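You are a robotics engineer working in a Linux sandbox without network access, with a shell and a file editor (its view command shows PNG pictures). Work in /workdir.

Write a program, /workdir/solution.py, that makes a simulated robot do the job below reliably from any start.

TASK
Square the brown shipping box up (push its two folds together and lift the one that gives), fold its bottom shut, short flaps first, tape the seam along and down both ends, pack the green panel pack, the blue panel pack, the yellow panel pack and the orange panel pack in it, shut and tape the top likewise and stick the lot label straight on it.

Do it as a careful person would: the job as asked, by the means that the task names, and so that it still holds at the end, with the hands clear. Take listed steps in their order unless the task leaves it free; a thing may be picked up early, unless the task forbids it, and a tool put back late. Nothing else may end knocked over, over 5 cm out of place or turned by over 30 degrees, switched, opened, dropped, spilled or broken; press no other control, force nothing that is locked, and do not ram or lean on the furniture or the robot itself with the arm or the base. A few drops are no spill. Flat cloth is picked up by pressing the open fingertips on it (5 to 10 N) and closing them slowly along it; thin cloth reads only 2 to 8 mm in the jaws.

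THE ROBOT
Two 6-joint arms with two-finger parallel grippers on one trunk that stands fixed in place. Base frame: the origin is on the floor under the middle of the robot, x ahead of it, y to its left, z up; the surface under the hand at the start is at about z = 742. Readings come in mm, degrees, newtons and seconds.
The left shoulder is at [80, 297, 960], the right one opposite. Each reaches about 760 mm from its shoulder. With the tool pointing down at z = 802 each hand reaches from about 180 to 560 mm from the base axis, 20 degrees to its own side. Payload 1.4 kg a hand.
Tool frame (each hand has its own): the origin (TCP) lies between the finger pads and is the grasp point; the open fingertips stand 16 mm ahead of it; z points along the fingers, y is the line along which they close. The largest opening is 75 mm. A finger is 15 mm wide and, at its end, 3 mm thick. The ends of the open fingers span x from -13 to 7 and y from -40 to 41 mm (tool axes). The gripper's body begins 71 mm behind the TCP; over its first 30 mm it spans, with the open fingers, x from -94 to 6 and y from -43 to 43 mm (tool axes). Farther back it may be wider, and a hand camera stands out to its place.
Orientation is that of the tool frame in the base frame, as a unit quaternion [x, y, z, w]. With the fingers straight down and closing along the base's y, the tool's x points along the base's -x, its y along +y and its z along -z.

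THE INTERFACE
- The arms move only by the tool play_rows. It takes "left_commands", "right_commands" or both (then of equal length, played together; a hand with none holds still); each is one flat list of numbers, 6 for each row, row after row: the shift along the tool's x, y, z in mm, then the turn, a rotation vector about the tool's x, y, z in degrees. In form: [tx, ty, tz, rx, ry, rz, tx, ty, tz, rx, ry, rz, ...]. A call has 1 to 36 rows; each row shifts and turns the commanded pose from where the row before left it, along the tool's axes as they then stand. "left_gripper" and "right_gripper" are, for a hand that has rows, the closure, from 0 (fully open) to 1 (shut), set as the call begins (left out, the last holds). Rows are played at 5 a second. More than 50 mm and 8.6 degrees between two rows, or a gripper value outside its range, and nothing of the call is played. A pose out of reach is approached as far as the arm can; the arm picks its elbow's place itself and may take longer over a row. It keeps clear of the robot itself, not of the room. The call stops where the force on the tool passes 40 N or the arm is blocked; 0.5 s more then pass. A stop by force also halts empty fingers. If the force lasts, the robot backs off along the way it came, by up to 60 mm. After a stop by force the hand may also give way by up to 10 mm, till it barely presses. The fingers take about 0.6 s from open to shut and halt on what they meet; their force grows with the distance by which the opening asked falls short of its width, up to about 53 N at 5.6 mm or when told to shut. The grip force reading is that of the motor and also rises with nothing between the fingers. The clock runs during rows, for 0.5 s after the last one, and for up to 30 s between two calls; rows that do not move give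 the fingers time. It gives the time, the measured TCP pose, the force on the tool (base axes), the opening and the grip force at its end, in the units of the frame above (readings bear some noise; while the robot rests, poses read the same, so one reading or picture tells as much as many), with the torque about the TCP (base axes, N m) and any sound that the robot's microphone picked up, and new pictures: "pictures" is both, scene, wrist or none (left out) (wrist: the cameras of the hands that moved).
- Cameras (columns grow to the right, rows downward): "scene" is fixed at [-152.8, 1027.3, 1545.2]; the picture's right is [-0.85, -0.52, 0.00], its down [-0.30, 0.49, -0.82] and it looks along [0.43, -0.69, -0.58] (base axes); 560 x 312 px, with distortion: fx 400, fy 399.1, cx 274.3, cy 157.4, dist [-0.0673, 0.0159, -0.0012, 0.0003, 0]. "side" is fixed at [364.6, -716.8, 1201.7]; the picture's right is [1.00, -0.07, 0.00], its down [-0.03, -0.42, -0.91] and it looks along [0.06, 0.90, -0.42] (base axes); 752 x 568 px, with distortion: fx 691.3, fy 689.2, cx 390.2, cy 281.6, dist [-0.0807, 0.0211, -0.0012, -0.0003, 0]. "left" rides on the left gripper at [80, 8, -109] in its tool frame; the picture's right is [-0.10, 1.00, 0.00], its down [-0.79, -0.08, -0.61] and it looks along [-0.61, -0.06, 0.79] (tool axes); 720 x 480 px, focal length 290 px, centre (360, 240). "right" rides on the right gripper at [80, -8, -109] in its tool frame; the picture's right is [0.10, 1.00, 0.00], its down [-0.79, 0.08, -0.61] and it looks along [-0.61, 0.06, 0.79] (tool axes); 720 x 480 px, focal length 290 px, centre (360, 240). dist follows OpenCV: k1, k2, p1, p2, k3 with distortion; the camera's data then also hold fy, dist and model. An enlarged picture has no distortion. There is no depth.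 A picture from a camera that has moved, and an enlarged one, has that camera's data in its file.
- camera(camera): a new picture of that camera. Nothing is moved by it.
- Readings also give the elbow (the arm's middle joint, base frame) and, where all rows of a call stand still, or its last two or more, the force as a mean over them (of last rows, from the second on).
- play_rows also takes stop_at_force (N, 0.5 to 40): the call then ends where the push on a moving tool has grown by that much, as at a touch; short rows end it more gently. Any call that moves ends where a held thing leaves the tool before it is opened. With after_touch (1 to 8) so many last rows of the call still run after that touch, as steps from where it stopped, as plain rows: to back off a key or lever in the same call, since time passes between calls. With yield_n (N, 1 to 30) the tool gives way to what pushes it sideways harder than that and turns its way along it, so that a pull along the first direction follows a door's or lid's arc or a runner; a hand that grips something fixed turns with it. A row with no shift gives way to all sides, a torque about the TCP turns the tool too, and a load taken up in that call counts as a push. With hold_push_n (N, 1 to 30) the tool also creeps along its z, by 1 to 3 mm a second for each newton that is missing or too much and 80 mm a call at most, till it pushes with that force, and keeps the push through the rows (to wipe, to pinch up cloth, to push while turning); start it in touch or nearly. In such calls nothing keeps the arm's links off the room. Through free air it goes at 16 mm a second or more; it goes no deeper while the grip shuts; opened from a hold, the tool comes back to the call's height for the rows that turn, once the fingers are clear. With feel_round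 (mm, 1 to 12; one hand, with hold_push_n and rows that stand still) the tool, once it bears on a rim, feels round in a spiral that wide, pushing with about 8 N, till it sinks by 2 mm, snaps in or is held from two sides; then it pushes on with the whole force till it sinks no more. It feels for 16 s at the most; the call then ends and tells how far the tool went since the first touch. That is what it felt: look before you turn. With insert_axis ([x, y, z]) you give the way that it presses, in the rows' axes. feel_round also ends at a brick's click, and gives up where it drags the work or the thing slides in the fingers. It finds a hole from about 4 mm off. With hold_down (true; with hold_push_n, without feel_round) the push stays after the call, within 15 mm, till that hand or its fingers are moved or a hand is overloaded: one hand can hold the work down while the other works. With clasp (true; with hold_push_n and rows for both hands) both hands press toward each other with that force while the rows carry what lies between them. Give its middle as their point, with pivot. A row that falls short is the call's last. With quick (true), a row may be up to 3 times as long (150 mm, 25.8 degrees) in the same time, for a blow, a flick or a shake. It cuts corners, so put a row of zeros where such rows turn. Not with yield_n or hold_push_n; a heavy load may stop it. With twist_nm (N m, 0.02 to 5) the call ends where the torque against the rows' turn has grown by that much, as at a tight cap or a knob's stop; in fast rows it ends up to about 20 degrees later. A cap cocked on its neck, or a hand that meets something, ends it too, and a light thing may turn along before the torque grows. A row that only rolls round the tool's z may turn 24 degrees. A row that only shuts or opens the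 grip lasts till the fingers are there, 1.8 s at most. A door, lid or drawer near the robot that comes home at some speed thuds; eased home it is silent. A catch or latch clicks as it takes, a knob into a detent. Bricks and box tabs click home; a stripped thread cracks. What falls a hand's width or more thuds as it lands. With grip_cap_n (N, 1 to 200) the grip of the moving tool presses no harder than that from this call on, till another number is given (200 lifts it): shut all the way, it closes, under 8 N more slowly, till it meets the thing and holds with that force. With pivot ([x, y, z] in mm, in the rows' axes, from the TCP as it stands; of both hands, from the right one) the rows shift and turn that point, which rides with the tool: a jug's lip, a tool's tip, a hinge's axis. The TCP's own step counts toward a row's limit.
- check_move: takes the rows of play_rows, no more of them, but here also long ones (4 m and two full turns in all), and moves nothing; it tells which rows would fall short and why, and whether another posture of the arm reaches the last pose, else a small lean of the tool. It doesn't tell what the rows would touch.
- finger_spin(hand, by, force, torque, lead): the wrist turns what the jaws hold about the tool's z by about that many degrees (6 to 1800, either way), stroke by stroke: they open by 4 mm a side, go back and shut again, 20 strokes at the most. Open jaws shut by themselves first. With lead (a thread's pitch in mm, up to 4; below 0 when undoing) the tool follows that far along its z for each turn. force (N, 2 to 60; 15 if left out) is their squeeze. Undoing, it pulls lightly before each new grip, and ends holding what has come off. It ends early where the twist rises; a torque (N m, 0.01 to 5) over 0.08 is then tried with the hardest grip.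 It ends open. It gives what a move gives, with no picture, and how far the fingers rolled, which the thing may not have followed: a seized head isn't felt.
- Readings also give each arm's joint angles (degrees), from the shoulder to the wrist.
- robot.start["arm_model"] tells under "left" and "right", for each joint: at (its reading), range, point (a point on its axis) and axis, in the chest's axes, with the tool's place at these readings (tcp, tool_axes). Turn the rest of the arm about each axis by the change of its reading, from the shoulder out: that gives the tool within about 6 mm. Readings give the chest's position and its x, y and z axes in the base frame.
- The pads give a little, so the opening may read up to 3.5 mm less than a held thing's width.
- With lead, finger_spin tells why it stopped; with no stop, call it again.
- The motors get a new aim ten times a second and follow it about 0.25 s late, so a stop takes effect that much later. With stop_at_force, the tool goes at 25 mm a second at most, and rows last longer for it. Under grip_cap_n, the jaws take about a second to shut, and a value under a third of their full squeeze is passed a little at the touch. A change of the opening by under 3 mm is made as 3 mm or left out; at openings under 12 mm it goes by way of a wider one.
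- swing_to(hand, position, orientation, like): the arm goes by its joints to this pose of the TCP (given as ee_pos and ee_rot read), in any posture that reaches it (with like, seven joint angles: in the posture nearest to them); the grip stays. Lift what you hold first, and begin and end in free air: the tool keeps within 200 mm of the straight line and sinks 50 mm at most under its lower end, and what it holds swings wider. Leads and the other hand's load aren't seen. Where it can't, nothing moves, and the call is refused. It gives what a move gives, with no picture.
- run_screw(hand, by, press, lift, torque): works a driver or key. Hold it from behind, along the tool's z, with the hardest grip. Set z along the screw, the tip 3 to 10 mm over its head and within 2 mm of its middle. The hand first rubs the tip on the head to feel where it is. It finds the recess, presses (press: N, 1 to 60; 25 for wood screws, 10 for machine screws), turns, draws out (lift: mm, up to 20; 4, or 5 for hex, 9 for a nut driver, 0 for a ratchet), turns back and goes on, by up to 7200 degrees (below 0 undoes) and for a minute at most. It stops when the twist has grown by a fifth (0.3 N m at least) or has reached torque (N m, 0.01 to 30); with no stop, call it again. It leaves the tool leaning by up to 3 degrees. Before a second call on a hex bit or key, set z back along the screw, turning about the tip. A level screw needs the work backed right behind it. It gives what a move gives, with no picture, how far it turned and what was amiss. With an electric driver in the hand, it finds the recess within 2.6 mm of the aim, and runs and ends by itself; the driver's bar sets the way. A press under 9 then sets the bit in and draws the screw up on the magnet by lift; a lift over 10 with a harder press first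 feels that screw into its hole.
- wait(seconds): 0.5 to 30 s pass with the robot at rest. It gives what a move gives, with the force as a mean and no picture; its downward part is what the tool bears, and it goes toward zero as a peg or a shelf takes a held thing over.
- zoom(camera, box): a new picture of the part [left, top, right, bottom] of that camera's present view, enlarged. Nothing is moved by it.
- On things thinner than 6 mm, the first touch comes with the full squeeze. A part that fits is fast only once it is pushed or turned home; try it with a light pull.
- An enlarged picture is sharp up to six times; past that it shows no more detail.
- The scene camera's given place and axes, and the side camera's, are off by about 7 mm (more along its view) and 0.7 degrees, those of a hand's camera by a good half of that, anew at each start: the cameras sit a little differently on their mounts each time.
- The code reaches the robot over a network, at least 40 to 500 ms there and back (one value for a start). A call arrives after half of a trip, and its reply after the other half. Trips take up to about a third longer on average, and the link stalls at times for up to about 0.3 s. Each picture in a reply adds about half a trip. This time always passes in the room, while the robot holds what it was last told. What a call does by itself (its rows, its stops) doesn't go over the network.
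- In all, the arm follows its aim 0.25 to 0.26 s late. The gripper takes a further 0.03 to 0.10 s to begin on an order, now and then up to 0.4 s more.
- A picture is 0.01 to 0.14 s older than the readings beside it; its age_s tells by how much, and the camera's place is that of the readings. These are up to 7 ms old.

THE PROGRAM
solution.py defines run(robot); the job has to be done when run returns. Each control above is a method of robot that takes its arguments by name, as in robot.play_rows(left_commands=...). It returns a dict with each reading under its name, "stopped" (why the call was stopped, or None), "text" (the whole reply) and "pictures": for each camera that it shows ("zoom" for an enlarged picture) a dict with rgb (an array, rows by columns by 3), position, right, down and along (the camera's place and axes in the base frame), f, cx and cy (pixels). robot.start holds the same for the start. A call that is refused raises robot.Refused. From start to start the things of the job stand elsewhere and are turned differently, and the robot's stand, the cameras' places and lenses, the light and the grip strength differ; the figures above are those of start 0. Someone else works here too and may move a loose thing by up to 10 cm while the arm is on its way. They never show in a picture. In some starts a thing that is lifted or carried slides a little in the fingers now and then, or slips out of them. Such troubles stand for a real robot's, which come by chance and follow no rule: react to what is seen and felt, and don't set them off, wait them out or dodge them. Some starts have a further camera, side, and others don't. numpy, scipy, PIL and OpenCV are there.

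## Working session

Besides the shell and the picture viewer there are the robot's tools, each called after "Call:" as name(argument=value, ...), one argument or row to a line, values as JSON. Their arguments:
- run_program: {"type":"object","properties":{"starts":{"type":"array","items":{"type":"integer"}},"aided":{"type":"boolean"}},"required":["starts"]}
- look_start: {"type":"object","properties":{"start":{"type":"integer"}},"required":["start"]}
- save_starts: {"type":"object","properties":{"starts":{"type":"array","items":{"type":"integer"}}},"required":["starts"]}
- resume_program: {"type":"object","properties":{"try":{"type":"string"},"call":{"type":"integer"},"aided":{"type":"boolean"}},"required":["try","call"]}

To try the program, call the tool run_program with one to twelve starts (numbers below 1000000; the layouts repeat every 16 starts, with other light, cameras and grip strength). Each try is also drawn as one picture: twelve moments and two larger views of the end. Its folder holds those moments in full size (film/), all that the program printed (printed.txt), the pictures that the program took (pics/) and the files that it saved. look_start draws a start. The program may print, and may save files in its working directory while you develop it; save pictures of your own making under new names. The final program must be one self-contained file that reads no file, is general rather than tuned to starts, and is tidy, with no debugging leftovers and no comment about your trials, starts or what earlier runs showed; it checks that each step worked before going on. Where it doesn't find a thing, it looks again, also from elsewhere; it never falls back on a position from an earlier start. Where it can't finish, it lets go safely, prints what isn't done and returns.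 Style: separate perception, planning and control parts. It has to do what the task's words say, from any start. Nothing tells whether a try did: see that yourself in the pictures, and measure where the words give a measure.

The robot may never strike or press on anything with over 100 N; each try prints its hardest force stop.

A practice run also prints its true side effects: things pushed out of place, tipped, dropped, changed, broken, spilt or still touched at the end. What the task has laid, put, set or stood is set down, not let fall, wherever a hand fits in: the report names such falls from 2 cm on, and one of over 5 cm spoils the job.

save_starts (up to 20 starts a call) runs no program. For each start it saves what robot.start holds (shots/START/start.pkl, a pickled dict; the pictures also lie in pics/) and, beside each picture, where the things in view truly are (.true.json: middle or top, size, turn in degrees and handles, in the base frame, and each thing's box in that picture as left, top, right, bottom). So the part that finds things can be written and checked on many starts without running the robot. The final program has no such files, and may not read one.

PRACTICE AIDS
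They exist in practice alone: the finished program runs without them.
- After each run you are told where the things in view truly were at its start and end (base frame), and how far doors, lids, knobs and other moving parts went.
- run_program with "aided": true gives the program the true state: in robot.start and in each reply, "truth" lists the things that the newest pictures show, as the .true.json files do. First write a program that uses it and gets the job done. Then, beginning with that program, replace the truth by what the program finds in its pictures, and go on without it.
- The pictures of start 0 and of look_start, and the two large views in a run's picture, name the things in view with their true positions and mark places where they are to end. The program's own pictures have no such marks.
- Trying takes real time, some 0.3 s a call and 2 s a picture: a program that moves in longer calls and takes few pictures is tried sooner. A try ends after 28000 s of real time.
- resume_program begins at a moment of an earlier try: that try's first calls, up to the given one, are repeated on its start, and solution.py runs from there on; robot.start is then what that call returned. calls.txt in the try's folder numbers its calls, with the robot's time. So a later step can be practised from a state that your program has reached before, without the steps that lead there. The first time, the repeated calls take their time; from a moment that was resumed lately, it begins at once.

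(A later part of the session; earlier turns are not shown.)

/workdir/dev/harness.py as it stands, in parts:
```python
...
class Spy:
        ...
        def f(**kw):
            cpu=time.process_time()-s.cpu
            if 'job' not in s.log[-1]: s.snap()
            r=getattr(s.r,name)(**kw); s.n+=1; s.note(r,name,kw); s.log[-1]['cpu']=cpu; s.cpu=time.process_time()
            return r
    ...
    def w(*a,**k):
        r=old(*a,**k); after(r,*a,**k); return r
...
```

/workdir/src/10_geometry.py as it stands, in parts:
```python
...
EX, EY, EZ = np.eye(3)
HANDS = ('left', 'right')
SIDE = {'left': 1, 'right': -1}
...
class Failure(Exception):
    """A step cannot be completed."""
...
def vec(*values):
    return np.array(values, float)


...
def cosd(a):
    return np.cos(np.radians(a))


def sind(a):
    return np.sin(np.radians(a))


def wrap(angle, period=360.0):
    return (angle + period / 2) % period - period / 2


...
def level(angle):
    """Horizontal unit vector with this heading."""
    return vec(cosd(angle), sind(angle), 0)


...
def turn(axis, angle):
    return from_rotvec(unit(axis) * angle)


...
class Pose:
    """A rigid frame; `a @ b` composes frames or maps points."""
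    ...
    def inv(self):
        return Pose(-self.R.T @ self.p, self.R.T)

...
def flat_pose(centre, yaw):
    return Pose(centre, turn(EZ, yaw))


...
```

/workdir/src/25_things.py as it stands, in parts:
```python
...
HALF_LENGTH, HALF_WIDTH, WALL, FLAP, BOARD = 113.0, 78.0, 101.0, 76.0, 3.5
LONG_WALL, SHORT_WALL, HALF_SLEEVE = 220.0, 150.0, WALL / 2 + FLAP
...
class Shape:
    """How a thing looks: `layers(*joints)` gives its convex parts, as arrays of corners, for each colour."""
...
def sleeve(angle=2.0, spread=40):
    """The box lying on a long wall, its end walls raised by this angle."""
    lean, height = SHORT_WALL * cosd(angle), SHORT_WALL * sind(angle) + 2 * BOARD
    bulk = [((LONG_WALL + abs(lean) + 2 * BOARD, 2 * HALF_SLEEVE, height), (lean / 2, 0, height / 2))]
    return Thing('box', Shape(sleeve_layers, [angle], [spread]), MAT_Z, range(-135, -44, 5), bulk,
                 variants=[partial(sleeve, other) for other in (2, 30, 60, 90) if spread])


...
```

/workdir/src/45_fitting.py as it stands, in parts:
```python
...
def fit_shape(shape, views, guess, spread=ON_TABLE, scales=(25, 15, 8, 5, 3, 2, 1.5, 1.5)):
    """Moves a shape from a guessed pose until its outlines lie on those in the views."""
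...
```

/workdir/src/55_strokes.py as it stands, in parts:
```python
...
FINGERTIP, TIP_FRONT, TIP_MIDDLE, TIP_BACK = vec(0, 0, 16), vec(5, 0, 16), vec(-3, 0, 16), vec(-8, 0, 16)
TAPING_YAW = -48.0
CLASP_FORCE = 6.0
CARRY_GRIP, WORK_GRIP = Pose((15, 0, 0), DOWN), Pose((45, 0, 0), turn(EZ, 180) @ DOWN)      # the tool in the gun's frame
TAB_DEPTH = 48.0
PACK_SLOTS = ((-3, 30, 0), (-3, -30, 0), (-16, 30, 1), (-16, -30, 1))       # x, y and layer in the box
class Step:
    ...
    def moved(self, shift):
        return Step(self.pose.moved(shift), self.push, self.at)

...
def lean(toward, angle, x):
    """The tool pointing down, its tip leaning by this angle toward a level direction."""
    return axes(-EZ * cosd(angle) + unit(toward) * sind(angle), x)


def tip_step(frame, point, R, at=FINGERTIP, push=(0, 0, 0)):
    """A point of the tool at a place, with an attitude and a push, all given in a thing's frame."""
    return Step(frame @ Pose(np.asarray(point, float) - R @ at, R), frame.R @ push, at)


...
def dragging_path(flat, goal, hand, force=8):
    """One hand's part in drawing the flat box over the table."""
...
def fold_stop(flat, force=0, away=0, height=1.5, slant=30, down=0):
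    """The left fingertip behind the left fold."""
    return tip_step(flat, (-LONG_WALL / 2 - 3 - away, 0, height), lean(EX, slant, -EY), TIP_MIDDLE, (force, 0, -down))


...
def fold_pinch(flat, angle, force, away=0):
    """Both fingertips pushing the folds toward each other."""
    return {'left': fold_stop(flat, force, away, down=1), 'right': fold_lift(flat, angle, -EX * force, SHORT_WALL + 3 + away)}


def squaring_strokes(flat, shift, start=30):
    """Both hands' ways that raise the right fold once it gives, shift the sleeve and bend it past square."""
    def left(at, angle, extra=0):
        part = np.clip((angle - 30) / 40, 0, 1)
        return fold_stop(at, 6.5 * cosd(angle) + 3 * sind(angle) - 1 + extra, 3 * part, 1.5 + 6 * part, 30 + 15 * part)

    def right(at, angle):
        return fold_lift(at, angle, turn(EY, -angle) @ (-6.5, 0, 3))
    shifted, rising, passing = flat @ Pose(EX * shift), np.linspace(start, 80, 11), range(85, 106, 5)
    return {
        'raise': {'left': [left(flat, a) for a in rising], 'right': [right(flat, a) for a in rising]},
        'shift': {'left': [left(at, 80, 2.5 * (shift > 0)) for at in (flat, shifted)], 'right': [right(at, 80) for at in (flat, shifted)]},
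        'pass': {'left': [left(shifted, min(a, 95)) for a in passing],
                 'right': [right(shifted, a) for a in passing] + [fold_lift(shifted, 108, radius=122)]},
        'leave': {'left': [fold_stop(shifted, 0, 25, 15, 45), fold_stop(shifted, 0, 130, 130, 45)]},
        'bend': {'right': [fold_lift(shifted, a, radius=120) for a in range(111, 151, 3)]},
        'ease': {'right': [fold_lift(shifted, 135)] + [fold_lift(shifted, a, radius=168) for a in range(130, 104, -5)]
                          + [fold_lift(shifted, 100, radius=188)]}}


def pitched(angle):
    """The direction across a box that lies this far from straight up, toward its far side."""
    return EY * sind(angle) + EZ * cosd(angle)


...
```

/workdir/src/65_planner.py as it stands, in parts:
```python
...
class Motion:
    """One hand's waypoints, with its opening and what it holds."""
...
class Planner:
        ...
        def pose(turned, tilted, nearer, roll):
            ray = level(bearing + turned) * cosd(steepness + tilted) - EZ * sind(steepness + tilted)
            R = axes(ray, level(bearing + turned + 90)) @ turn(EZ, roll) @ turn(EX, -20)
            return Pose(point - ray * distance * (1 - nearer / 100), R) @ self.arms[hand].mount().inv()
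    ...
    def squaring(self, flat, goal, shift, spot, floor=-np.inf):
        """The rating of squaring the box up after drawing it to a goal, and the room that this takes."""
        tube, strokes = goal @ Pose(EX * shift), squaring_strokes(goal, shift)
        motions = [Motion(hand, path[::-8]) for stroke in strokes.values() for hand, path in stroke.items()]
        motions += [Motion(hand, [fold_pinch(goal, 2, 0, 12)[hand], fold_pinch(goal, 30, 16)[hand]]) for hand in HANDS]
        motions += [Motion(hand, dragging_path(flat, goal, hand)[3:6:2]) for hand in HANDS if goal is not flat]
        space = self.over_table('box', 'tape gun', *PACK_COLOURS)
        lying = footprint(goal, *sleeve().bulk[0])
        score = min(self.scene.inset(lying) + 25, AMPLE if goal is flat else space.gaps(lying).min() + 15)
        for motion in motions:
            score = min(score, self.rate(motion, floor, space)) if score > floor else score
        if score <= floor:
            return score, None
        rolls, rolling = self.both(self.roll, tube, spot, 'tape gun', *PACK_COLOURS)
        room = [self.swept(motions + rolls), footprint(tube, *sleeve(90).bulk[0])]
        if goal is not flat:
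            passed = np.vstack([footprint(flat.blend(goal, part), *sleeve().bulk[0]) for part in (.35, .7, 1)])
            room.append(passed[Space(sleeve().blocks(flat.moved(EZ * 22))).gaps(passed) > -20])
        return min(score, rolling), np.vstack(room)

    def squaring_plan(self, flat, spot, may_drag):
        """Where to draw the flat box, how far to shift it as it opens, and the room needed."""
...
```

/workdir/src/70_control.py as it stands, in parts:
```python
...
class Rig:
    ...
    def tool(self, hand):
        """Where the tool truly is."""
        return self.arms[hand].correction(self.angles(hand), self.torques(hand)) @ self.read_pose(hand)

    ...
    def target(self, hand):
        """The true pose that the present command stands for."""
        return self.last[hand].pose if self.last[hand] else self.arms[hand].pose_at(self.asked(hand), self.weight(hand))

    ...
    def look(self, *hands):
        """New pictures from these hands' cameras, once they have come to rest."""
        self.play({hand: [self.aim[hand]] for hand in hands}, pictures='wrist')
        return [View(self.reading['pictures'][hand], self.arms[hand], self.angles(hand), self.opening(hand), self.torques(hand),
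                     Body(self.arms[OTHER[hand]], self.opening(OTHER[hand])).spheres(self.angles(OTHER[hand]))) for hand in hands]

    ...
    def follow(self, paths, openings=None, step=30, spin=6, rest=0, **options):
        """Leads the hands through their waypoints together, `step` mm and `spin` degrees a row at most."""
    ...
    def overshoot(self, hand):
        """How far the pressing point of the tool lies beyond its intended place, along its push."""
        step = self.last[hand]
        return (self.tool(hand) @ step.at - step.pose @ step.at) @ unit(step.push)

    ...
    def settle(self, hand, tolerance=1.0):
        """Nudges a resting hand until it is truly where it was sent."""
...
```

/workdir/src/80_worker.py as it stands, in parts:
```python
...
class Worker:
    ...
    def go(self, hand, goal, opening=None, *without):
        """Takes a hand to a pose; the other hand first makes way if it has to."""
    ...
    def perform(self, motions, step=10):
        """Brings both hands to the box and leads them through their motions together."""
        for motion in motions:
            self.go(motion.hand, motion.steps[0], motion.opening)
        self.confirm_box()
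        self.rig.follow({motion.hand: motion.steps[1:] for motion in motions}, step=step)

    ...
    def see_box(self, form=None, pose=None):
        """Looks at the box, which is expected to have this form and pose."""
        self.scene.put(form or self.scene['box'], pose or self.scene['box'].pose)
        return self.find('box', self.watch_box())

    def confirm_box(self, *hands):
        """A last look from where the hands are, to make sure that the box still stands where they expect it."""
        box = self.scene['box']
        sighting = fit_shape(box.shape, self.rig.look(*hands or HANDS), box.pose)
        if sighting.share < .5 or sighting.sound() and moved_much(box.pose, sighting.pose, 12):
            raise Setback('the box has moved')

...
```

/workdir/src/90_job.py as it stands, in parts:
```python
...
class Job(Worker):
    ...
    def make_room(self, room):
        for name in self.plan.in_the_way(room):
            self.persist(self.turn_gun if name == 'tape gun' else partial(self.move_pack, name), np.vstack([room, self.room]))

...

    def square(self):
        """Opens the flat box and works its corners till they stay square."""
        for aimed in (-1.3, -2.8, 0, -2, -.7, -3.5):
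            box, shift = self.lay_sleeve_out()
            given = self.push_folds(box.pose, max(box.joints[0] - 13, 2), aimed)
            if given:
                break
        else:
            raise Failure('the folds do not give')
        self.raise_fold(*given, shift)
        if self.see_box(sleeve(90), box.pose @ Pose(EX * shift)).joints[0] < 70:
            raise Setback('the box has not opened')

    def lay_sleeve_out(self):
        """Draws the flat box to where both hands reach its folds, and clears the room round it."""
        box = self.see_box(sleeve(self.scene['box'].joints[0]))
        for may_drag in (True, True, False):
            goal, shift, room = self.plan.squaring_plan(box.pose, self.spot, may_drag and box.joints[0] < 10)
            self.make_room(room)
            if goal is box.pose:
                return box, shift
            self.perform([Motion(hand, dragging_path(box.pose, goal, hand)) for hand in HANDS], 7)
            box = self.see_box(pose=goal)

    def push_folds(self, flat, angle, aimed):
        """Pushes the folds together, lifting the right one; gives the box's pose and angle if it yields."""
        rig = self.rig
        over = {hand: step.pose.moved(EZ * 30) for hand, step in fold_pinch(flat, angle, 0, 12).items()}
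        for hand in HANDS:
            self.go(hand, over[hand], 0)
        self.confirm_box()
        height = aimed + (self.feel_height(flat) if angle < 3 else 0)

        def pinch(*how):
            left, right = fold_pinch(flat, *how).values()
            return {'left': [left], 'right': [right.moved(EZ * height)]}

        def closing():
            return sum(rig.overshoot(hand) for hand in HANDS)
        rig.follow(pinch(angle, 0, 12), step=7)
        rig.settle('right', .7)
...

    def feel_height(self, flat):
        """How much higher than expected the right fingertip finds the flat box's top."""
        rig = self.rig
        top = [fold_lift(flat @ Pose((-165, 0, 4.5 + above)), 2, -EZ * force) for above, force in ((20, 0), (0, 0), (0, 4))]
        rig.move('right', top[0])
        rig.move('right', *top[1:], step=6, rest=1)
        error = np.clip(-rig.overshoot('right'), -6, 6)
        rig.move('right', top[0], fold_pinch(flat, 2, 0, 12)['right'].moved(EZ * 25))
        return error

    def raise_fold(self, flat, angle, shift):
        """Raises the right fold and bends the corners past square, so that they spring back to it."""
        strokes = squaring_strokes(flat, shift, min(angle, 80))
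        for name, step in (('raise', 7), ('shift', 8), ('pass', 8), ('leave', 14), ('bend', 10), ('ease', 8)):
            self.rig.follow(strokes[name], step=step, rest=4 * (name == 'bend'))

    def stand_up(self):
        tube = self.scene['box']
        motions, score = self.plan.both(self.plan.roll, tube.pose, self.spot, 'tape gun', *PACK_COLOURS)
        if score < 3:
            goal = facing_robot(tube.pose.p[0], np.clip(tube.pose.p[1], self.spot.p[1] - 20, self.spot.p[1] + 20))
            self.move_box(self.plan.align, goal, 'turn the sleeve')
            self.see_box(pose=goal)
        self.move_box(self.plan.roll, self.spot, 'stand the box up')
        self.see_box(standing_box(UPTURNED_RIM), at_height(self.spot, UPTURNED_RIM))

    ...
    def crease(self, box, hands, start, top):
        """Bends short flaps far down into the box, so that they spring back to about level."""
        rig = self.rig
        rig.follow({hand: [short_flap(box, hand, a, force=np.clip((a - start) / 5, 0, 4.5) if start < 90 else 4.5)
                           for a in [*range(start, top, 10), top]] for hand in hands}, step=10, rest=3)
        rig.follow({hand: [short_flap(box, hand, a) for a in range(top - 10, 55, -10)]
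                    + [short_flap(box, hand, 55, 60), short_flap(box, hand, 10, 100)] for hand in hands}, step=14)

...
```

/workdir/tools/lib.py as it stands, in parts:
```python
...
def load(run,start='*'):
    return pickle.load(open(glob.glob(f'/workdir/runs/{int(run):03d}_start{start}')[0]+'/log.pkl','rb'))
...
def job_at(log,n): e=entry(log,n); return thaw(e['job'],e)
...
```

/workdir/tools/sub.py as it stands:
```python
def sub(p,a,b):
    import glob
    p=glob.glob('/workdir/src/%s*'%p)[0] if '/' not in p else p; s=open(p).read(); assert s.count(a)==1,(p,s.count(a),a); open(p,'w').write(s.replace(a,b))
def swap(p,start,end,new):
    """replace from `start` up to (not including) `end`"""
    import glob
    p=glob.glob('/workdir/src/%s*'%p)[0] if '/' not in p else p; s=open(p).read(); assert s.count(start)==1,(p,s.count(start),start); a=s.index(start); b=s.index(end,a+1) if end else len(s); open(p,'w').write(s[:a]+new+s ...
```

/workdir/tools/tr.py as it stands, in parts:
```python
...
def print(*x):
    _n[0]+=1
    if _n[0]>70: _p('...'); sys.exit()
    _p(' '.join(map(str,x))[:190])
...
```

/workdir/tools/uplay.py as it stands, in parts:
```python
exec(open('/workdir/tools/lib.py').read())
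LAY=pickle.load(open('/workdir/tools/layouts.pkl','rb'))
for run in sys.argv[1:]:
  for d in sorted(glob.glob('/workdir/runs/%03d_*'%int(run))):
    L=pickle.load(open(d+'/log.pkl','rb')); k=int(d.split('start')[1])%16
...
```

View /workdir/runs/068_start44/film.png

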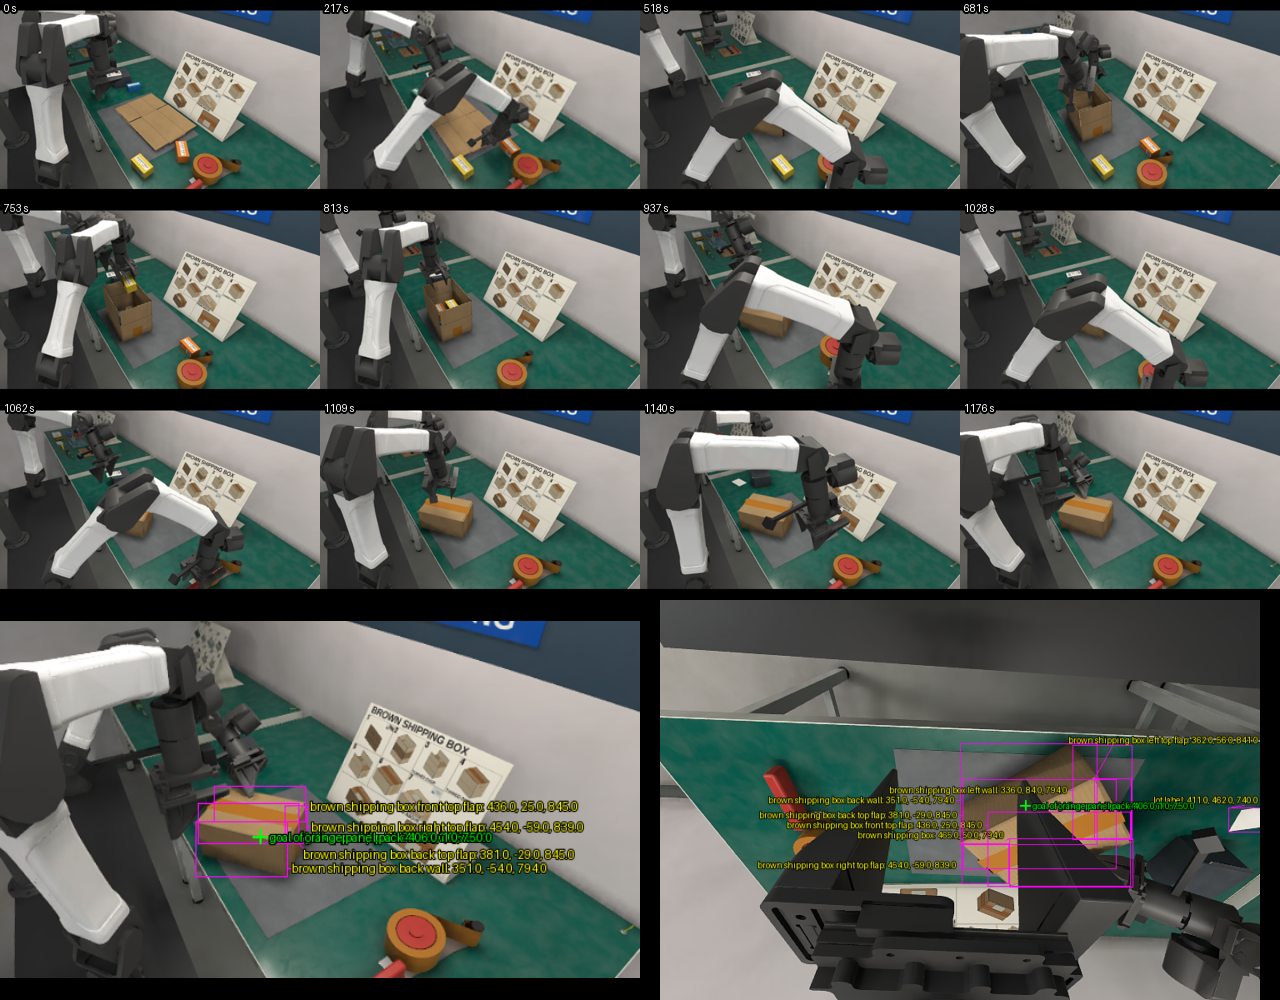

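```bash
cd /workdir; python3 tools/uplay.py 68; python3 tools/tr.py 68 41 110 140 -h | cut -c1-200; python3 tools/tr.py 68 42 150 180 -h | cut -c1-200
```

```text
9 card [612.7  80.9] 5 table [ 164. -628.] [876. 704.] spot [410.   0.] ['need work on the box 8.69']
10 card [705.4 -18.1] 3 table [ 252. -636.] [876. 680.] spot [410.   0.] ['need work on the box 11.87']
11 card [717.  110.3] 21 table [ 232. -684.] [876. 660.] spot [410. -20.] ['need work on the box 10.09']
12 card [ 687.7 -112.8] 7 table [ 252. -692.] [876. 608.] spot [410.   0.] ['need work on the box 11.76']
14 card [ 685.3 -131.1] 0 table [ 260. -744.] [876. 556.] spot [410.   0.] ['need work on the box 10.41']
110 197s see_box>watch_box>look LR  l[372,55,932] F[-1,0,-1] w74.9 r[374,-129,937] F[-1,0,0] w74.9 box(426,31,744)y-87 t0 w7 B0/-0/0/0 T0/-0/0/0
111 197s lay_sleeve_out>see_box>watch_box    
       see box [423.1  36.1 741.2] -87.2 [6.4] share 0.97 doubt 0.59
112 199s push_folds>go>travel L  l[419,166,793] F[0,-1,2] w0.0 box(426,31,744)y-87 t0 w7 B0/-0/0/0 T0/-0/-0/0
116 204s square>push_folds>confirm_box    
       conf [422.1  34.8 742.7] -86.8 [6.1] share 0.97 doubt 1.02
118 208s square>push_folds>feel_height R  r[427,-64,772] F[0,0,4] w0.0 box(426,31,744)y-87 t0 w2 B0/-0/0/0 T0/-0/-0/0
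       ov right -0.24
119 211s square>push_folds>feel_height R  r[433,-245,792] F[-4,0,0] w0.0 box(426,31,744)y-87 t0 w4 B0/-0/0/0 T0/-0/-0/0
123 216s square>push_folds LR  l[417,155,760] F[0,0,0] w0.0 r[431,-232,762] F[1,-1,0] w0.0 box(426,33,744)y-87 t0 w4 B0/-0/0/0 T0/-0/-0/0
124 217s square>push_folds LR  l[418,151,760] F[1,5,1] w0.0 r[431,-229,764] F[1,-5,1] w0.0 box(426,35,744)y-87 t0 w5 B0/-0/0/0 T0/-0/-0/0
       overshoot left 1.65
       overshoot right 4.58
       overshoot left 1.65
       overshoot right 4.58
125 222s square>push_folds LR  l[419,151,760] F[0,8,0] w0.0 r[430,-202,840] F[0,-5,2] w0.0 box(427,35,744)y-88 t0 w37 B0/-0/0/0 T0/-0/-0/0
       overshoot left 1.23
       overshoot right 13.04
       overshoot left 1.23
       overshoot right 13.04
       overshoot left 1.23
126 227s square>raise_fold LR  l[418,159,763] F[-2,2,0] w0.0 r[424,-113,891] F[0,-1,0] w0.0 box(424,38,766)y-87 t9 w61 B0/-0/0/0 T0/-0/-0/0
128 231s square>raise_fold LR  l[418,165,759] F[-1,1,-1] w0.0 r[428,-51,881] F[3,0,1] w0.0 box(426,57,799)y-86 t29 w45 B0/-0/0/0 T0/1/-0/0
129 234s square>raise_fold L  l[409,288,883] F[-1,-1,-1] w0.0 box(420,166,758)y-88 t8 w36 B-0/-0/0/0 T0/1/-0/0
130 238s square>raise_fold R  r[421,18,824] F[-1,-1,0] w0.0 box(416,187,747)y-88 t3 w54 B-0/-0/0/0 T0/1/-0/0
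131 244s square>raise_fold R  r[425,-49,941] F[0,0,0] w0.0 box(415,156,744)y-83 t0 w19 B-0/-0/0/0 T0/1/-0/0
132 246s watch_box>go>travel L  l[371,133,1006] F[-2,1,-1] w74.9 box(415,156,744)y-83 t0 w19 B-0/-0/1/0 T0/1/-0/0
136 251s square>see_box>watch_box    
       see box [412.9 158.7 742.9] -83.2 [17.5] share 0.95 doubt 0.55 | PRINT Trying again: the box has not opened.
138 254s watch_box>go>travel L  l[371,184,952] F[2,-1,0] w74.9 box(415,156,744)y-83 t0 w19 B-0/-0/1/0 T0/1/1/0
150 300s watch_box>go>travel L  l[405,95,946] F[2,-2,0] w74.5 box(457,83,744)y-87 t0 w7 B0/-0/0/0 T0/-0/0/0
153 304s lay_sleeve_out>see_box>watch_box    
       see box [451.6  85.7 743.3] -86.4 [6.6] share 0.85 doubt 0.79
154 308s push_folds>go>travel L  l[445,225,788] F[-3,-1,1] w0.0 box(457,83,744)y-87 t0 w7 B0/-0/0/0 T0/-0/-0/0
157 311s square>push_folds>confirm_box    
       conf [449.4  82.3 745.8] -85.2 [5.7] share 0.86 doubt 1.12
159 317s square>push_folds>feel_height R  r[459,-11,769] F[-1,-2,5] w0.0 box(457,83,744)y-87 t0 w2 B0/-0/0/0 T0/-0/-0/0
       ov right -5.02
160 320s square>push_folds>feel_height R  r[468,-190,784] F[-1,0,-1] w0.0 box(457,83,744)y-87 t0 w4 B0/-0/0/0 T0/-0/-0/0
164 326s square>push_folds LR  l[447,213,760] F[2,0,-1] w0.0 r[467,-177,760] F[-1,0,0] w0.0 box(457,86,744)y-87 t0 w4 B0/-0/0/0 T0/-0/-0/0
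165 328s square>push_folds LR  l[447,206,760] F[-2,3,0] w0.0 r[466,-172,762] F[1,-4,0] w0.0 box(457,90,744)y-87 t0 w4 B0/-0/0/0 T0/-0/-0/0
       overshoot left 1.62
       overshoot right 5.98
       overshoot left 1.62
       overshoot right 5.98
166 333s square>push_folds LR  l[448,205,760] F[0,7,1] w0.0 r[466,-144,841] F[0,-5,2] w0.0 box(458,90,744)y-87 t0 w38 B0/-0/0/0 T0/-0/-0/0
       overshoot left 2.32
       overshoot right 15.61
       overshoot left 2.32
       overshoot right 15.61
       overshoot left 2.32
167 338s square>raise_fold LR  l[442,217,758] F[-3,0,0] w0.0 r[454,-61,883] F[0,-2,1] w0.0 box(449,94,760)y-86 t7 w63 B0/-0/0/0 T0/-0/-0/0
168 341s square>raise_fold LR  l[444,148,761] F[0,1,-2] w0.0 r[457,-119,879] F[-3,-2,0] w0.0 box(450,29,763)y-87 t9 w62 B0/-0/0/0 T0/-0/-0/0
169 344s square>raise_fold LR  l[445,154,760] F[0,2,-2] w0.0 r[463,-61,872] F[0,-3,2] w0.0 box(452,46,799)y-86 t29 w46 B0/-0/0/0 T0/1/-0/0
170 348s square>raise_fold L  l[436,286,877] F[3,2,-1] w0.0 box(440,119,775)y-82 t17 w37 B0/-0/0/0 T0/1/-0/0
171 353s square>raise_fold R  r[458,9,814] F[-1,-2,0] w0.0 box(421,181,750)y-80 t4 w50 B0/0/0/0 T0/1/-0/0
172 359s square>raise_fold R  r[458,-59,931] F[0,0,-1] w0.0 box(424,155,744)y-82 t0 w20 B0/0/0/0 T0/1/-0/0
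177 366s square>see_box>watch_box    
       see box [418.9 156.1 743.9] -81.8 [19.5] share 0.87 doubt 0.83 | PRINT Trying again: the box has not opened.
179 371s watch_box>go>travel L  l[380,180,965] F[3,-1,1] w75.1 box(424,155,744)y-82 t0 w20 B0/0/0/0 T0/1/0/0
```

```bash
cd /workdir; cat tools/sq.py; python3 tools/sq.py 68 | cut -c1-170
```

```text
exec(open('/workdir/tools/lib.py').read())
for d in sorted(glob.glob('/workdir/runs/%03d_*'%int(sys.argv[1]))):
    L=pickle.load(open(d+'/log.pkl','rb')); o=d.split('start')[1]
    for e in L:
        if e['where'][-1:]==['feel_height'] and e['say']: err=-float(e['say'][0].split()[-1]); o+='\n   err %.1f'%err
        if e['where'][-1:]==['push_folds'] and e['say']:
            g=job_at(L,e['n']-1).rig; g.reading=e; g.aim=job_at(L,e['n']).rig.aim; F=np.linalg.norm(g.last['right'].push) if g.last['right'] else 0; ov=[float(s.split()[-1]) for s in e['say'][:2] if s.startswith('over')]
            if F<6: o+=' || zr %.1f zl %.1f'%((g.tool('right')@TIP_MIDDLE)[2]-742-err,(g.tool('left')@TIP_MIDDLE)[2]-742)
            o+=' F%.0f(%s)w%.0f'%(F,','.join('%.0f'%x for x in ov),e['truth']['box right wall']['now'])+'y%.0f'%e['truth']['box inside']['top'][1]
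    print(o)
41
   err 0.4 || zr 5.9 zl 1.7 F5(2,3)w2y30 F8(0,-7)w2y48 F11(0,-6)w2y50 F14(0,-4)w2y50 F17(5,36)w51y27 || zr 34.8 zl 27.5 F0()w7y29
   err 0.2 || zr 6.4 zl 1.0 F5(2,5)w5y33 F8(1,13)w37y33
42
   err 5.2 || zr 8.6 zl 3.7 F5(1,6)w2y81 F8(1,-5)w2y99 F11(2,-4)w5y98 F14(4,34)w48y80 || zr 29.4 zl 29.8 F0()w7y81
   err 5.0 || zr 5.8 zl 3.4 F5(2,6)w4y87 F8(2,16)w38y87 || zr 19.7 zl 4.1 F5(5,16)w21y152 F8(16,33)w53y138 || zr 41.8 zl 30.5 F0()w24y146 || zr 32.0 zl 4.0 F5(5,16)w24y17
43
   err 4.4 || zr 9.4 zl 6.0 F5(-0,4)w2y53 F8(0,-8)w3y69 F11(1,12)w36y52
44
   err 0.8 || zr 11.1 zl 1.4 F5(-7,13)w2y58 F8(29,37)w2y17 || zr 35.5 zl 29.5 F0()w2y20
   err 0.7 || zr 4.7 zl 2.0 F5(3,3)w2y25 F8(1,-7)w2y44 F11(1,-6)w2y45 F14(1,-5)w2y46 F17(1,-4)w2y47 F20(1,-3)w2y47 || zr 34.9 zl 30.4 F0()w2y26
   err 1.1 || zr 8.2 zl 1.8 F5(2,4)w2y31 F8(1,-6)w4y48 F11(3,15)w38y30
46
   err 2.9 || zr 6.1 zl 1.9 F5(1,4)w2y-23 F8(1,-8)w4y-8 F11(3,11)w35y-24
```

```bash
cd /workdir; cat > tools/sq2.py <<'EOF'
exec(open('/workdir/tools/lib.py').read())
for run in sys.argv[1:]:
 for d in sorted(glob.glob('/workdir/runs/%03d_*'%int(run))):
    L=pickle.load(open(d+'/log.pkl','rb')); o=d.split('start')[1]
    for i,e in enumerate(L[:-1]):
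        if L[i+1]['where'][-1:]==['raise_fold'] and 'right_commands' in e['args'] and 'left_commands' in e['args']:
            g=job_at(L,e['n']-1).rig; g.reading=e; g.aim=job_at(L,e['n']).rig.aim; T=e['truth']; b=T['box']; w=T['box right wall']
            u=level(b['yaw']); a=w['now']+b['tilt']; rad=u*cosd(a)+EZ*sind(a); nrm=-u*sind(a)+EZ*cosd(a)
            t=g.tool('right')@TIP_MIDDLE-w['centre']; l=g.tool('left')@TIP_MIDDLE; F=-np.array(e['right_force']); FL=-np.array(e['left_force'])
            o+=('\n   ' if e['where'][-1]=='push_folds' else ' | ')+'w%.0f t%.0f r%.0f n%.0f F(%.0f,%.0f) L(%.0f,%.0f)%.0f'%(w['now'],b['tilt'],t@rad+75,t@nrm,F@rad,F@nrm,(l-b['centre'])@u,l[2]-742,FL@u)
    print(o)
EOF
python3 tools/sq2.py 67 68
```

```text
33
   w14 t7 r149 n4 F(-11,2) L(-110,2)8 | w72 t0 r151 n2 F(-7,3) L(-112,3)3 | w78 t1 r151 n-0 F(-6,1) L(-111,3)5 | w107 t1 r152 n-2 F(-5,3) L(-112,3)1
34
   w36 t0 r150 n3 F(-10,3) L(-112,3)10 | w77 t0 r152 n3 F(-6,3) L(-113,3)2 | w77 t0 r152 n3 F(-6,3) L(-113,3)3 | w109 t1 r153 n-3 F(-5,3) L(-113,3)1
35
36
   w24 t3 r148 n0 F(-10,4) L(-107,1)10 | w77 t2 r148 n-3 F(-4,1) L(-110,4)2 | w77 t2 r148 n-3 F(-5,2) L(-110,4)2 | w109 t2 r149 n-4 F(-6,1) L(-110,3)1
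37
   w35 t0 r145 n3 F(-6,2) L(-112,2)8 | w77 t2 r149 n1 F(-6,3) L(-113,7)2 | w81 t2 r150 n1 F(-5,1) L(-113,8)5 | w108 t1 r152 n-1 F(-7,1) L(-114,3)0
38
   w34 t0 r147 n1 F(-9,2) L(-111,2)10 | w82 t3 r149 n-4 F(-5,3) L(-111,13)2 | w82 t3 r149 n-4 F(-5,3) L(-111,13)2 | w114 t4 r151 n-8 F(-6,3) L(-112,13)-0
39
   w42 t0 r150 n1 F(-14,2) L(-109,2)15 | w78 t1 r152 n-1 F(-6,2) L(-111,6)2 | w78 t1 r152 n-1 F(-6,2) L(-111,6)3 | w110 t1 r152 n-5 F(-6,3) L(-112,5)-0
40
   w36 t0 r149 n1 F(-10,2) L(-109,1)11 | w77 t2 r151 n-2 F(-6,3) L(-110,6)2 | w77 t2 r151 n-2 F(-4,2) L(-110,6)2 | w110 t2 r151 n-5 F(-5,2) L(-111,6)1
41
   w37 t0 r143 n-4 F(-5,1) L(-113,1)8 | w61 t9 r98 n-0 F(-1,1) L(-113,5)3 | w61 t9 r98 n-0 F(-1,1) L(-113,6)2 | w45 t29 r12 n-1 F(-1,-0) L(-101,1)1
42
   w38 t0 r150 n-3 F(-5,1) L(-106,4)7 | w63 t7 r109 n-3 F(-1,2) L(-107,5)0 | w62 t9 r96 n-4 F(-1,1) L(-107,5)1 | w46 t29 r14 n-3 F(-3,3) L(-96,4)2
43
   w36 t0 r152 n4 F(-10,3) L(-110,5)10 | w78 t0 r154 n2 F(-8,3) L(-112,6)2 | w82 t1 r155 n-1 F(-5,1) L(-111,7)4 | w110 t1 r156 n-6 F(-6,1) L(-112,6)2
44
   w38 t0 r147 n2 F(-9,2) L(-112,2)10 | w80 t2 r150 n-1 F(-6,2) L(-112,7)3 | w83 t2 r150 n-1 F(-5,1) L(-111,6)3 | w111 t2 r152 n-5 F(-5,3) L(-112,6)1
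46
   w35 t0 r156 n1 F(-13,4) L(-104,2)11 | w79 t1 r154 n-5 F(-6,3) L(-105,4)3 | w79 t1 r154 n-5 F(-6,2) L(-105,4)3 | w109 t1 r152 n-8 F(-7,1) L(-106,3)1
```

```bash
cd /workdir; cat > /tmp/p3.py <<'EOF'
exec(open('/workdir/tools/sub.py').read())
swap('55','def squaring_strokes(','def pitched(','''def fold_hook(flat, angle, push=(0, 0, 0), away=0):
    """The right fingers astride the right fold: one fingertip on the upper wall, the other finger round the fold."""
    slant = 25 + min(angle, 90) / 9
    depth = HOOK_OPENING * sind(slant)
    x = LONG_WALL / 2 + SHORT_WALL * cosd(angle) + 2 - (depth - 4) * np.tan(np.radians(min(slant, 90 - angle)))
    point = vec(x - HOOK_OPENING / 2 * cosd(slant) + away, 0, 2 * BOARD + SHORT_WALL * sind(angle) - depth / 2)
    return tip_step(flat, point, lean(-EX, slant, -EY), TIP_MIDDLE, push)


def fold_raising(flat, angle, right=fold_hook, extra=0):
    """Both hands squeezing the sleeve along its diagonal, so that it opens to this angle without tipping."""
    part, push = np.clip((angle - 30) / 40, 0, 1), turn(EY, -angle) @ (-6.5, 0, 3)
    return {'left': fold_stop(flat, extra - 1 - push[0], 3 * part, 1.5 + 6 * part, 30 + 15 * part), 'right': right(flat, angle, push)}


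def together(stations):
    return {hand: [station[hand] for station in stations] for hand in HANDS}


def squaring_strokes(flat, shift, start=15):
    """Both hands' ways that raise the parted right fold, shift the sleeve and bend it past square."""
    shifted, halfway = flat @ Pose(EX * shift), max(start, 80)
    slant = np.interp(start, (30, 70), (30, 45))
    return {
        'ready': {'left': [fold_stop(flat, 0, 12, z, slant) for z in (30, 2)],
                  'right': [fold_hook(flat, start, away=10).moved(EZ * z) for z in (30, 1)]},
        'hook': {'left': [fold_stop(flat, 2, 0, 2, slant, 1)], 'right': [fold_hook(flat, start, -2 * EX)]},
        'raise': together([fold_raising(flat, a) for a in np.linspace(min(start + 8, halfway), halfway, 11)]),
        'shift': together([fold_raising(at, halfway, extra=2.5 * (shift > 0)) for at in (flat, shifted)]),
        'pass': {'left': [fold_raising(shifted, min(a, 95))['left'] for a in range(90, 106, 5)],
                 'right': [fold_raising(shifted, a)['right'] for a in range(90, 106, 5)] + [fold_hook(shifted, 108, (-.5, 0, -9))]},
        'leave': {'left': [fold_stop(shifted, 0, 25, 15, 45), fold_stop(shifted, 0, 130, 130, 45)]},
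        'bend': {'right': [fold_hook(shifted, a, (0, 0, -8)) for a in range(111, 136, 4)] + [fold_hook(shifted, 137, (-1, 0, -12))]},
        'ease': {'right': [fold_hook(shifted, a, away=(135 - a) / 6).moved(EZ * (135 - a) / 6) for a in range(135, 89, -5)]
                          + [fold_hook(shifted, 90, away=15).moved(EZ * 40)]}}


''')
sub('55','CLASP_FORCE = 6.0\n','CLASP_FORCE = 6.0\nHOOK_OPENING = 32.0\n')
swap('90','    def square(self):','    def feel_height(','''    def square(self):
        """Opens the flat box and works its corners till they stay square."""
        box = self.see_box(sleeve(self.scene['box'].joints[0]))
        for height in (-1, -2.3, .2, -1.6, -.4, -3, -1, -2, 0):
            box, shift = self.lay_sleeve_out(box)
            if box.joints[0] < 5:
                self.part_folds(box.pose, height)
                box = self.see_box(sleeve(12))
            else:
                self.raise_fold(box.pose, box.joints[0], shift)
                box = self.see_box(sleeve(88), box.pose @ Pose(EX * shift))
            if box.joints[0] > 82:
                return
        raise Failure('the box does not open')

    def lay_sleeve_out(self, box):
        """Draws the flat box to where both hands reach its folds, and clears the room round it."""
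        for may_drag in (True, True, False):
            goal, shift, room = self.plan.squaring_plan(box.pose, self.spot, may_drag and box.joints[0] < 5)
            self.make_room(room)
            if goal is box.pose:
                return box, shift
            self.perform([Motion(hand, dragging_path(box.pose, goal, hand)) for hand in HANDS], 7)
            box = self.see_box(pose=goal)

    def part_folds(self, flat, height):
        """Pushes the folds together, harder and harder, and lifts the right one; that takes a push right on its crease."""
        rig = self.rig
        for hand, step in fold_pinch(flat, 2, 0, 12).items():
            self.go(hand, step.moved(EZ * 30), 0)
        self.confirm_box()
        height += self.feel_height(flat)

        def pinch(*how):
            left, right = fold_pinch(flat, *how).values()
            return {'left': [left], 'right': [right.moved(EZ * height)]}

        def closing():
            return sum(rig.overshoot(hand) for hand in HANDS)
        rig.follow(pinch(2, 0, 12), step=7)
        rig.settle('right', .7)
        for force in (1, 5):
            rig.follow(pinch(2, force), step=4)
        slack = closing()
        for force in (8, 11, 14, 17, 20) if slack < 18 else ():
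            rig.follow(pinch(30, force), step=4)
            if closing() > np.clip(slack, -4, 8) - 7:
                rig.follow(together([fold_raising(flat, angle, fold_lift) for angle in (50, 62)]), step=7)
                break
        rig.follow(together([fold_pinch(flat, 30, 2), fold_pinch(flat, 12, 0, 12)]), step=8)
        rig.follow({hand: [rig.target(hand).moved(EZ * 40)] for hand in HANDS})

''')
swap('90','    def raise_fold(','    def stand_up(','''    def raise_fold(self, flat, angle, shift):
        """Raises the right fold and bends the corners past square, so that they spring back to it."""
        strokes = squaring_strokes(flat, shift, angle)
        for hand, opening in zip(HANDS, (0, HOOK_OPENING)):
            self.go(hand, strokes['ready'][hand][0], opening)
        self.confirm_box()
        for name, stroke in strokes.items():
            self.rig.follow(stroke, step=14 if name == 'leave' else 8, rest=4 * (name == 'bend'))

''')
sub('65','''        motions = [Motion(hand, path[::-8]) for stroke in strokes.values() for hand, path in stroke.items()]
''','''        motions = [Motion(hand, path[::-8], HOOK_OPENING * (hand == 'right')) for stroke in strokes.values() for hand, path in stroke.items()]
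''')
sub('80','''        sighting = fit_shape(box.shape, self.rig.look(*hands or HANDS), box.pose)
''','''        sighting = fit_shape(Shape(box.shape.layers, box.joints, box.shape.spreads), self.rig.look(*hands or HANDS), box.pose)
''')
EOF
python3 /tmp/p3.py; python3 tools/tr.py 68 43 150 180 -h | cut -c1-200; python3 tools/tr.py 68 46 @10 430 -h | cut -c1-200
```

```text
150 294s fold_bottom>fold_long LR  l[466,-7,983] F[6,-1,6] w0.0 r[370,-24,974] F[-6,0,4] w0.0 mid(411,-16,868)y-86 t90 w88 B92/92/38/23 T0/-0/1/-0
       ov left -13.03 | ov right -3.89
151 296s fold_bottom>fold_long LR  l[513,-15,991] F[-2,0,-1] w0.0 r[316,-22,977] F[2,0,0] w0.0 mid(408,-16,868)y-86 t90 w87 B92/92/17/8 T0/-0/1/-0
157 305s fold_bottom>see_box>watch_box    
       see box [408.1 -19.  918.6] -86.7 [ 1.1 85.  85.  13.2  5.8] share 0.93 doubt 0.8
160 317s fold_bottom>crease LR  l[397,82,883] F[0,-4,0] w0.0 r[413,-120,885] F[-1,6,2] w0.0 mid(410,-17,868)y-86 t90 w88 B169/169/17/8 T0/-0/1/-0
161 322s fold_bottom>crease LR  l[400,86,1022] F[-1,0,0] w0.0 r[415,-125,1020] F[-1,0,-1] w0.0 mid(410,-17,868)y-86 t90 w88 B98/98/17/8 T0/-0/1/-0
162 325s watch_box>go>travel L  l[346,70,1051] F[1,0,1] w74.9 mid(410,-17,868)y-86 t90 w88 B98/98/17/8 T0/-0/0/-0
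165 329s fold_bottom>see_box>watch_box    
       see box [408.8 -19.9 918.5] -86.1 [ 0.2 84.9 85.  14.   4.9] share 0.89 doubt 0.94
167 334s fold_long>go>travel L  l[505,-3,991] F[3,-1,1] w0.0 mid(410,-17,868)y-86 t90 w88 B98/98/17/8 T0/-0/0/1
170 343s fold_bottom>fold_long LR  l[452,-6,982] F[6,0,5] w0.0 r[375,-35,974] F[-4,0,3] w0.0 mid(400,-20,867)y-84 t89 w88 B98/98/50/23 T0/-0/3/-0
       ov left -6.63 | ov right 4.02
171 346s fold_bottom>fold_long LR  l[445,-3,948] F[2,0,8] w0.0 r[394,-42,928] F[-3,-1,8] w0.0 mid(382,-20,867)y-83 t90 w88 B97/97/31/39 T0/-0/3/12
172 351s fold_bottom>let_flaps_go LR  l[436,61,1018] F[2,0,1] w0.0 r[380,-102,1014] F[-1,1,0] w0.0 mid(370,-20,867)y-81 t89 w87 B97/97/31/18 T0/-0/3/1
176 356s let_flaps_go>see_box>watch_box    
       see box [370.3 -21.5 918.8] -81.1 [-0.3 24.8 10.  11.2 16.4] share 0.74 doubt 1.42 | PRINT Trying again: a long flap has not stayed folded.
180 371s fold_bottom>crease LR  l[361,77,899] F[-1,-2,6] w0.0 r[395,-123,895] F[-1,2,6] w0.0 mid(364,-24,867)y-81 t89 w85 B168/164/57/17 T0/-0/3/1
381 795s pack    mid(354,14,794)y-94 t90 w87 B90/90/90/90 T1/-1/-0/1
       STEP 10 fold the top shut
385 802s fold_top>see_box>watch_box    
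       see box [353.7   6.7 844.2] -93.7 [-2.9 -0.8 -5.4  2.4 -1.6] share 0.96 doubt 0.94
388 812s fold_top LR  l[385,82,860] F[-1,1,5] w0.0 r[352,-70,849] F[0,-1,6] w0.0 mid(354,14,794)y-94 t90 w87 B90/90/90/90 T97/97/-0/0
389 815s fold_top L  l[385,78,858] F[0,0,15] w0.0 mid(354,14,794)y-94 t90 w87 B90/90/90/90 T98/97/-0/0
390 818s fold_top>crease R  r[348,-96,810] F[1,4,0] w0.0 mid(354,14,794)y-94 t90 w87 B90/90/90/90 T98/169/-0/0
391 822s fold_top>crease R  r[350,-96,942] F[-3,0,-1] w0.0 mid(354,14,794)y-94 t90 w87 B90/90/90/90 T98/93/-0/0
394 836s fold_top>fold_long R  r[319,-14,892] F[-5,1,4] w0.0 mid(355,12,794)y-93 t90 w87 B90/90/90/90 T98/93/-0/42
       ov right 3.68
395 840s fold_top>fold_long R  r[343,-14,850] F[1,0,8] w0.0 mid(355,12,794)y-93 t90 w87 B90/90/90/90 T98/93/-0/90
397 848s fold_top L  l[386,106,964] F[1,0,0] w0.0 mid(355,12,794)y-93 t90 w87 B90/90/90/90 T90/93/-0/90
399 856s fold_top>fold_long L  l[401,21,914] F[7,-1,6] w0.0 mid(352,13,796)y-93 t93 w87 B90/90/90/90 T90/93/23/90
       ov left -9.71
400 860s fold_top>fold_long L  l[410,21,885] F[3,-2,8] w0.0 mid(354,12,794)y-93 t90 w87 B90/90/90/90 T90/93/40/90
401 867s fold_top>let_flaps_go LR  l[390,82,943] F[1,-1,0] w0.0 r[317,-70,930] F[0,0,-1] w0.0 mid(325,15,794)y-90 t90 w87 B90/90/90/90 T88/93/20/49
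405 872s let_flaps_go>see_box>watch_box    
       see box NOT FOUND
429 903s see_box>find>look_around    
       see box [326.5   8.7 845.7] -90.7 [-3.  54.5 44.4 50.1 19.8] share 0.91 doubt 0.35 | PRINT Trying again: a long flap has not stayed folded.
```

```bash
cd /workdir; cat > tools/lf.py <<'EOF'
exec(open('/workdir/tools/lib.py').read())
def true_box(T):
    b=T['box']; mid=(np.array(b['centre'])+T['box back wall']['centre'])/2
    return flat_pose(mid+EZ*50.5,wrap(b['yaw']+90,180)-90)
for run in sys.argv[1:]:
 for d in sorted(glob.glob('/workdir/runs/%03d_*'%int(run))):
    L=pickle.load(open(d+'/log.pkl','rb'))
    for i,e in enumerate(L[:-1]):
        if e['where'][-1:]==['fold_long']:
            j=job_at(L,e['n']-1); g=j.rig; g.reading=e; g.aim=job_at(L,e['n']).rig.aim; T=e['truth']; B=true_box(T); end='bottom' if e['step']==3 else 'top'
            o='%s %d %s S%.1f/%.1f w%.1f t%.0f dy%.0f'%(d.split('start')[1],e['n'],end[0],T[f'box left {end} flap']['now'],T[f'box right {end} flap']['now'],T['box right wall']['now'],T['box']['tilt'],(j.scene['box'].pose.inv()@B.p)[1])
            for h in HANDS:
                if h+'_commands' not in e['args'] or not g.last[h].push.any(): continue
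                s=SIDE[h]; f=max((T[f'box {k} {end} flap'] for k in('front','back')),key=lambda f:s*(B.inv()@f['centre'])[1]); a=f['now']
                rad=B.R@(EZ*cosd(a)-s*EY*sind(a)); nrm=B.R@(-s*EY*cosd(a)-EZ*sind(a)); t=g.tool(h)@TIP_FRONT-f['centre']; F=-np.array(e[h+'_force'])
                o+=' | %s a%.0f r%.0f n%.0f u%.0f Fr%.0f Fn%.0f Fu%.0f'%(h[0],a,t@rad+38,t@nrm,t@B.R[:,0],F@rad,F@nrm,F@B.R[:,0])
            if '|' in o: print(o)
EOF
python3 tools/lf.py 67 68
```

```text
33 186 b S92.1/92.0 w87.4 t90 dy-83 | l a1 r21 n-6 u-23 Fr-2 Fn2 Fu1 | r a-1 r34 n145 u7 Fr1 Fn1 Fu0
33 187 b S92.1/92.0 w87.4 t92 dy-73 | l a-1 r29 n-19 u-15 Fr-18 Fn-1 Fu5 | r a-1 r7 n147 u3 Fr-11 Fn1 Fu-2
34 219 b S92.4/92.4 w87.4 t90 dy-2 | l a25 r54 n-2 u-2 Fr-1 Fn6 Fu-1 | r a37 r59 n-3 u0 Fr0 Fn7 Fu-0
34 220 b S92.4/92.4 w87.4 t90 dy-1 | l a90 r49 n-5 u-4 Fr2 Fn7 Fu-0 | r a90 r56 n-6 u1 Fr1 Fn8 Fu0
37 123 b S92.0/91.5 w87.4 t89 dy-75 | l a3 r22 n-7 u-28 Fr-1 Fn2 Fu1 | r a-1 r37 n141 u-3 Fr1 Fn0 Fu-1
37 124 b S92.0/91.5 w87.4 t91 dy-67 | l a3 r29 n-21 u-22 Fr-17 Fn2 Fu3 | r a-1 r9 n139 u-9 Fr-11 Fn1 Fu-1
38 112 b S91.9/91.6 w87.4 t90 dy-84 | l a2 r20 n-9 u-11 Fr-2 Fn1 Fu-0 | r a-1 r34 n144 u11 Fr-0 Fn0 Fu-1
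38 113 b S91.9/91.6 w87.4 t93 dy-74 | l a-0 r30 n-27 u-5 Fr-16 Fn2 Fu3 | r a-1 r5 n143 u2 Fr-11 Fn0 Fu-1
40 104 b S92.1/92.2 w87.4 t90 dy-82 | l a1 r20 n-9 u-23 Fr-1 Fn2 Fu0 | r a-1 r36 n142 u4 Fr-0 Fn1 Fu0
40 105 b S92.1/92.2 w87.4 t94 dy-68 | l a2 r30 n-21 u-16 Fr-16 Fn3 Fu4 | r a-1 r5 n140 u-3 Fr-14 Fn1 Fu-3
43 150 b S92.3/92.3 w87.9 t90 dy-2 | l a23 r53 n-5 u5 Fr-4 Fn8 Fu-1 | r a38 r59 n-6 u-2 Fr0 Fn7 Fu0
43 170 b S97.5/97.5 w87.5 t89 dy-9 | l a23 r53 n-4 u1 Fr-2 Fn8 Fu-0 | r a50 r70 n-7 u5 Fr1 Fn5 Fu0
43 171 b S97.2/97.2 w88.4 t90 dy-26 | l a39 r20 n-6 u1 Fr-5 Fn7 Fu0 | r a31 r47 n69 u16 Fr-6 Fn7 Fu-0
43 190 b S98.9/97.4 w87.4 t87 dy-64 | l a17 r18 n-6 u2 Fr-0 Fn1 Fu-1 | r a31 r105 n84 u26 Fr-1 Fn0 Fu-0
43 191 b S98.9/97.4 w87.4 t92 dy-58 | l a20 r-22 n2 u-1 Fr-3 Fn5 Fu2 | r a31 r71 n100 u25 Fr-8 Fn9 Fu-1
44 159 b S91.0/92.2 w87.5 t90 dy-0 | l a29 r57 n-3 u-2 Fr-2 Fn8 Fu-0 | r a35 r59 n-3 u-4 Fr-1 Fn7 Fu1
44 160 b S91.0/92.2 w87.5 t90 dy1 | l a90 r53 n-4 u-6 Fr0 Fn7 Fu0 | r a88 r53 n-5 u-4 Fr2 Fn6 Fu0
44 417 t S98.4/92.6 w87.4 t90 dy1 | r a42 r57 n-4 u9 Fr1 Fn6 Fu1
44 418 t S98.4/92.6 w87.4 t90 dy1 | r a90 r60 n-4 u6 Fr-0 Fn9 Fu-1
44 422 t S90.0/92.6 w87.4 t90 dy1 | l a32 r51 n-3 u-10 Fr-1 Fn9 Fu-1
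44 423 t S90.0/92.6 w87.4 t90 dy1 | l a90 r54 n-4 u-9 Fr-1 Fn8 Fu0
46 108 b S93.0/92.7 w87.4 t90 dy-2 | l a31 r55 n-3 u6 Fr-0 Fn8 Fu-0 | r a39 r59 n-4 u7 Fr1 Fn7 Fu-1
46 109 b S93.0/92.6 w87.4 t90 dy-2 | l a90 r48 n-5 u5 Fr3 Fn9 Fu1 | r a90 r56 n-6 u6 Fr2 Fn9 Fu-1
46 394 t S98.3/92.6 w87.4 t90 dy1 | r a42 r59 n-5 u13 Fr0 Fn7 Fu1
46 395 t S98.3/92.6 w87.4 t90 dy1 | r a90 r64 n-6 u13 Fr-1 Fn8 Fu0
46 399 t S90.0/92.6 w87.4 t93 dy-2 | l a23 r48 n-3 u0 Fr-3 Fn9 Fu-0
46 400 t S90.0/92.6 w87.4 t90 dy0 | l a40 r25 n-3 u-1 Fr-4 Fn7 Fu-1
```

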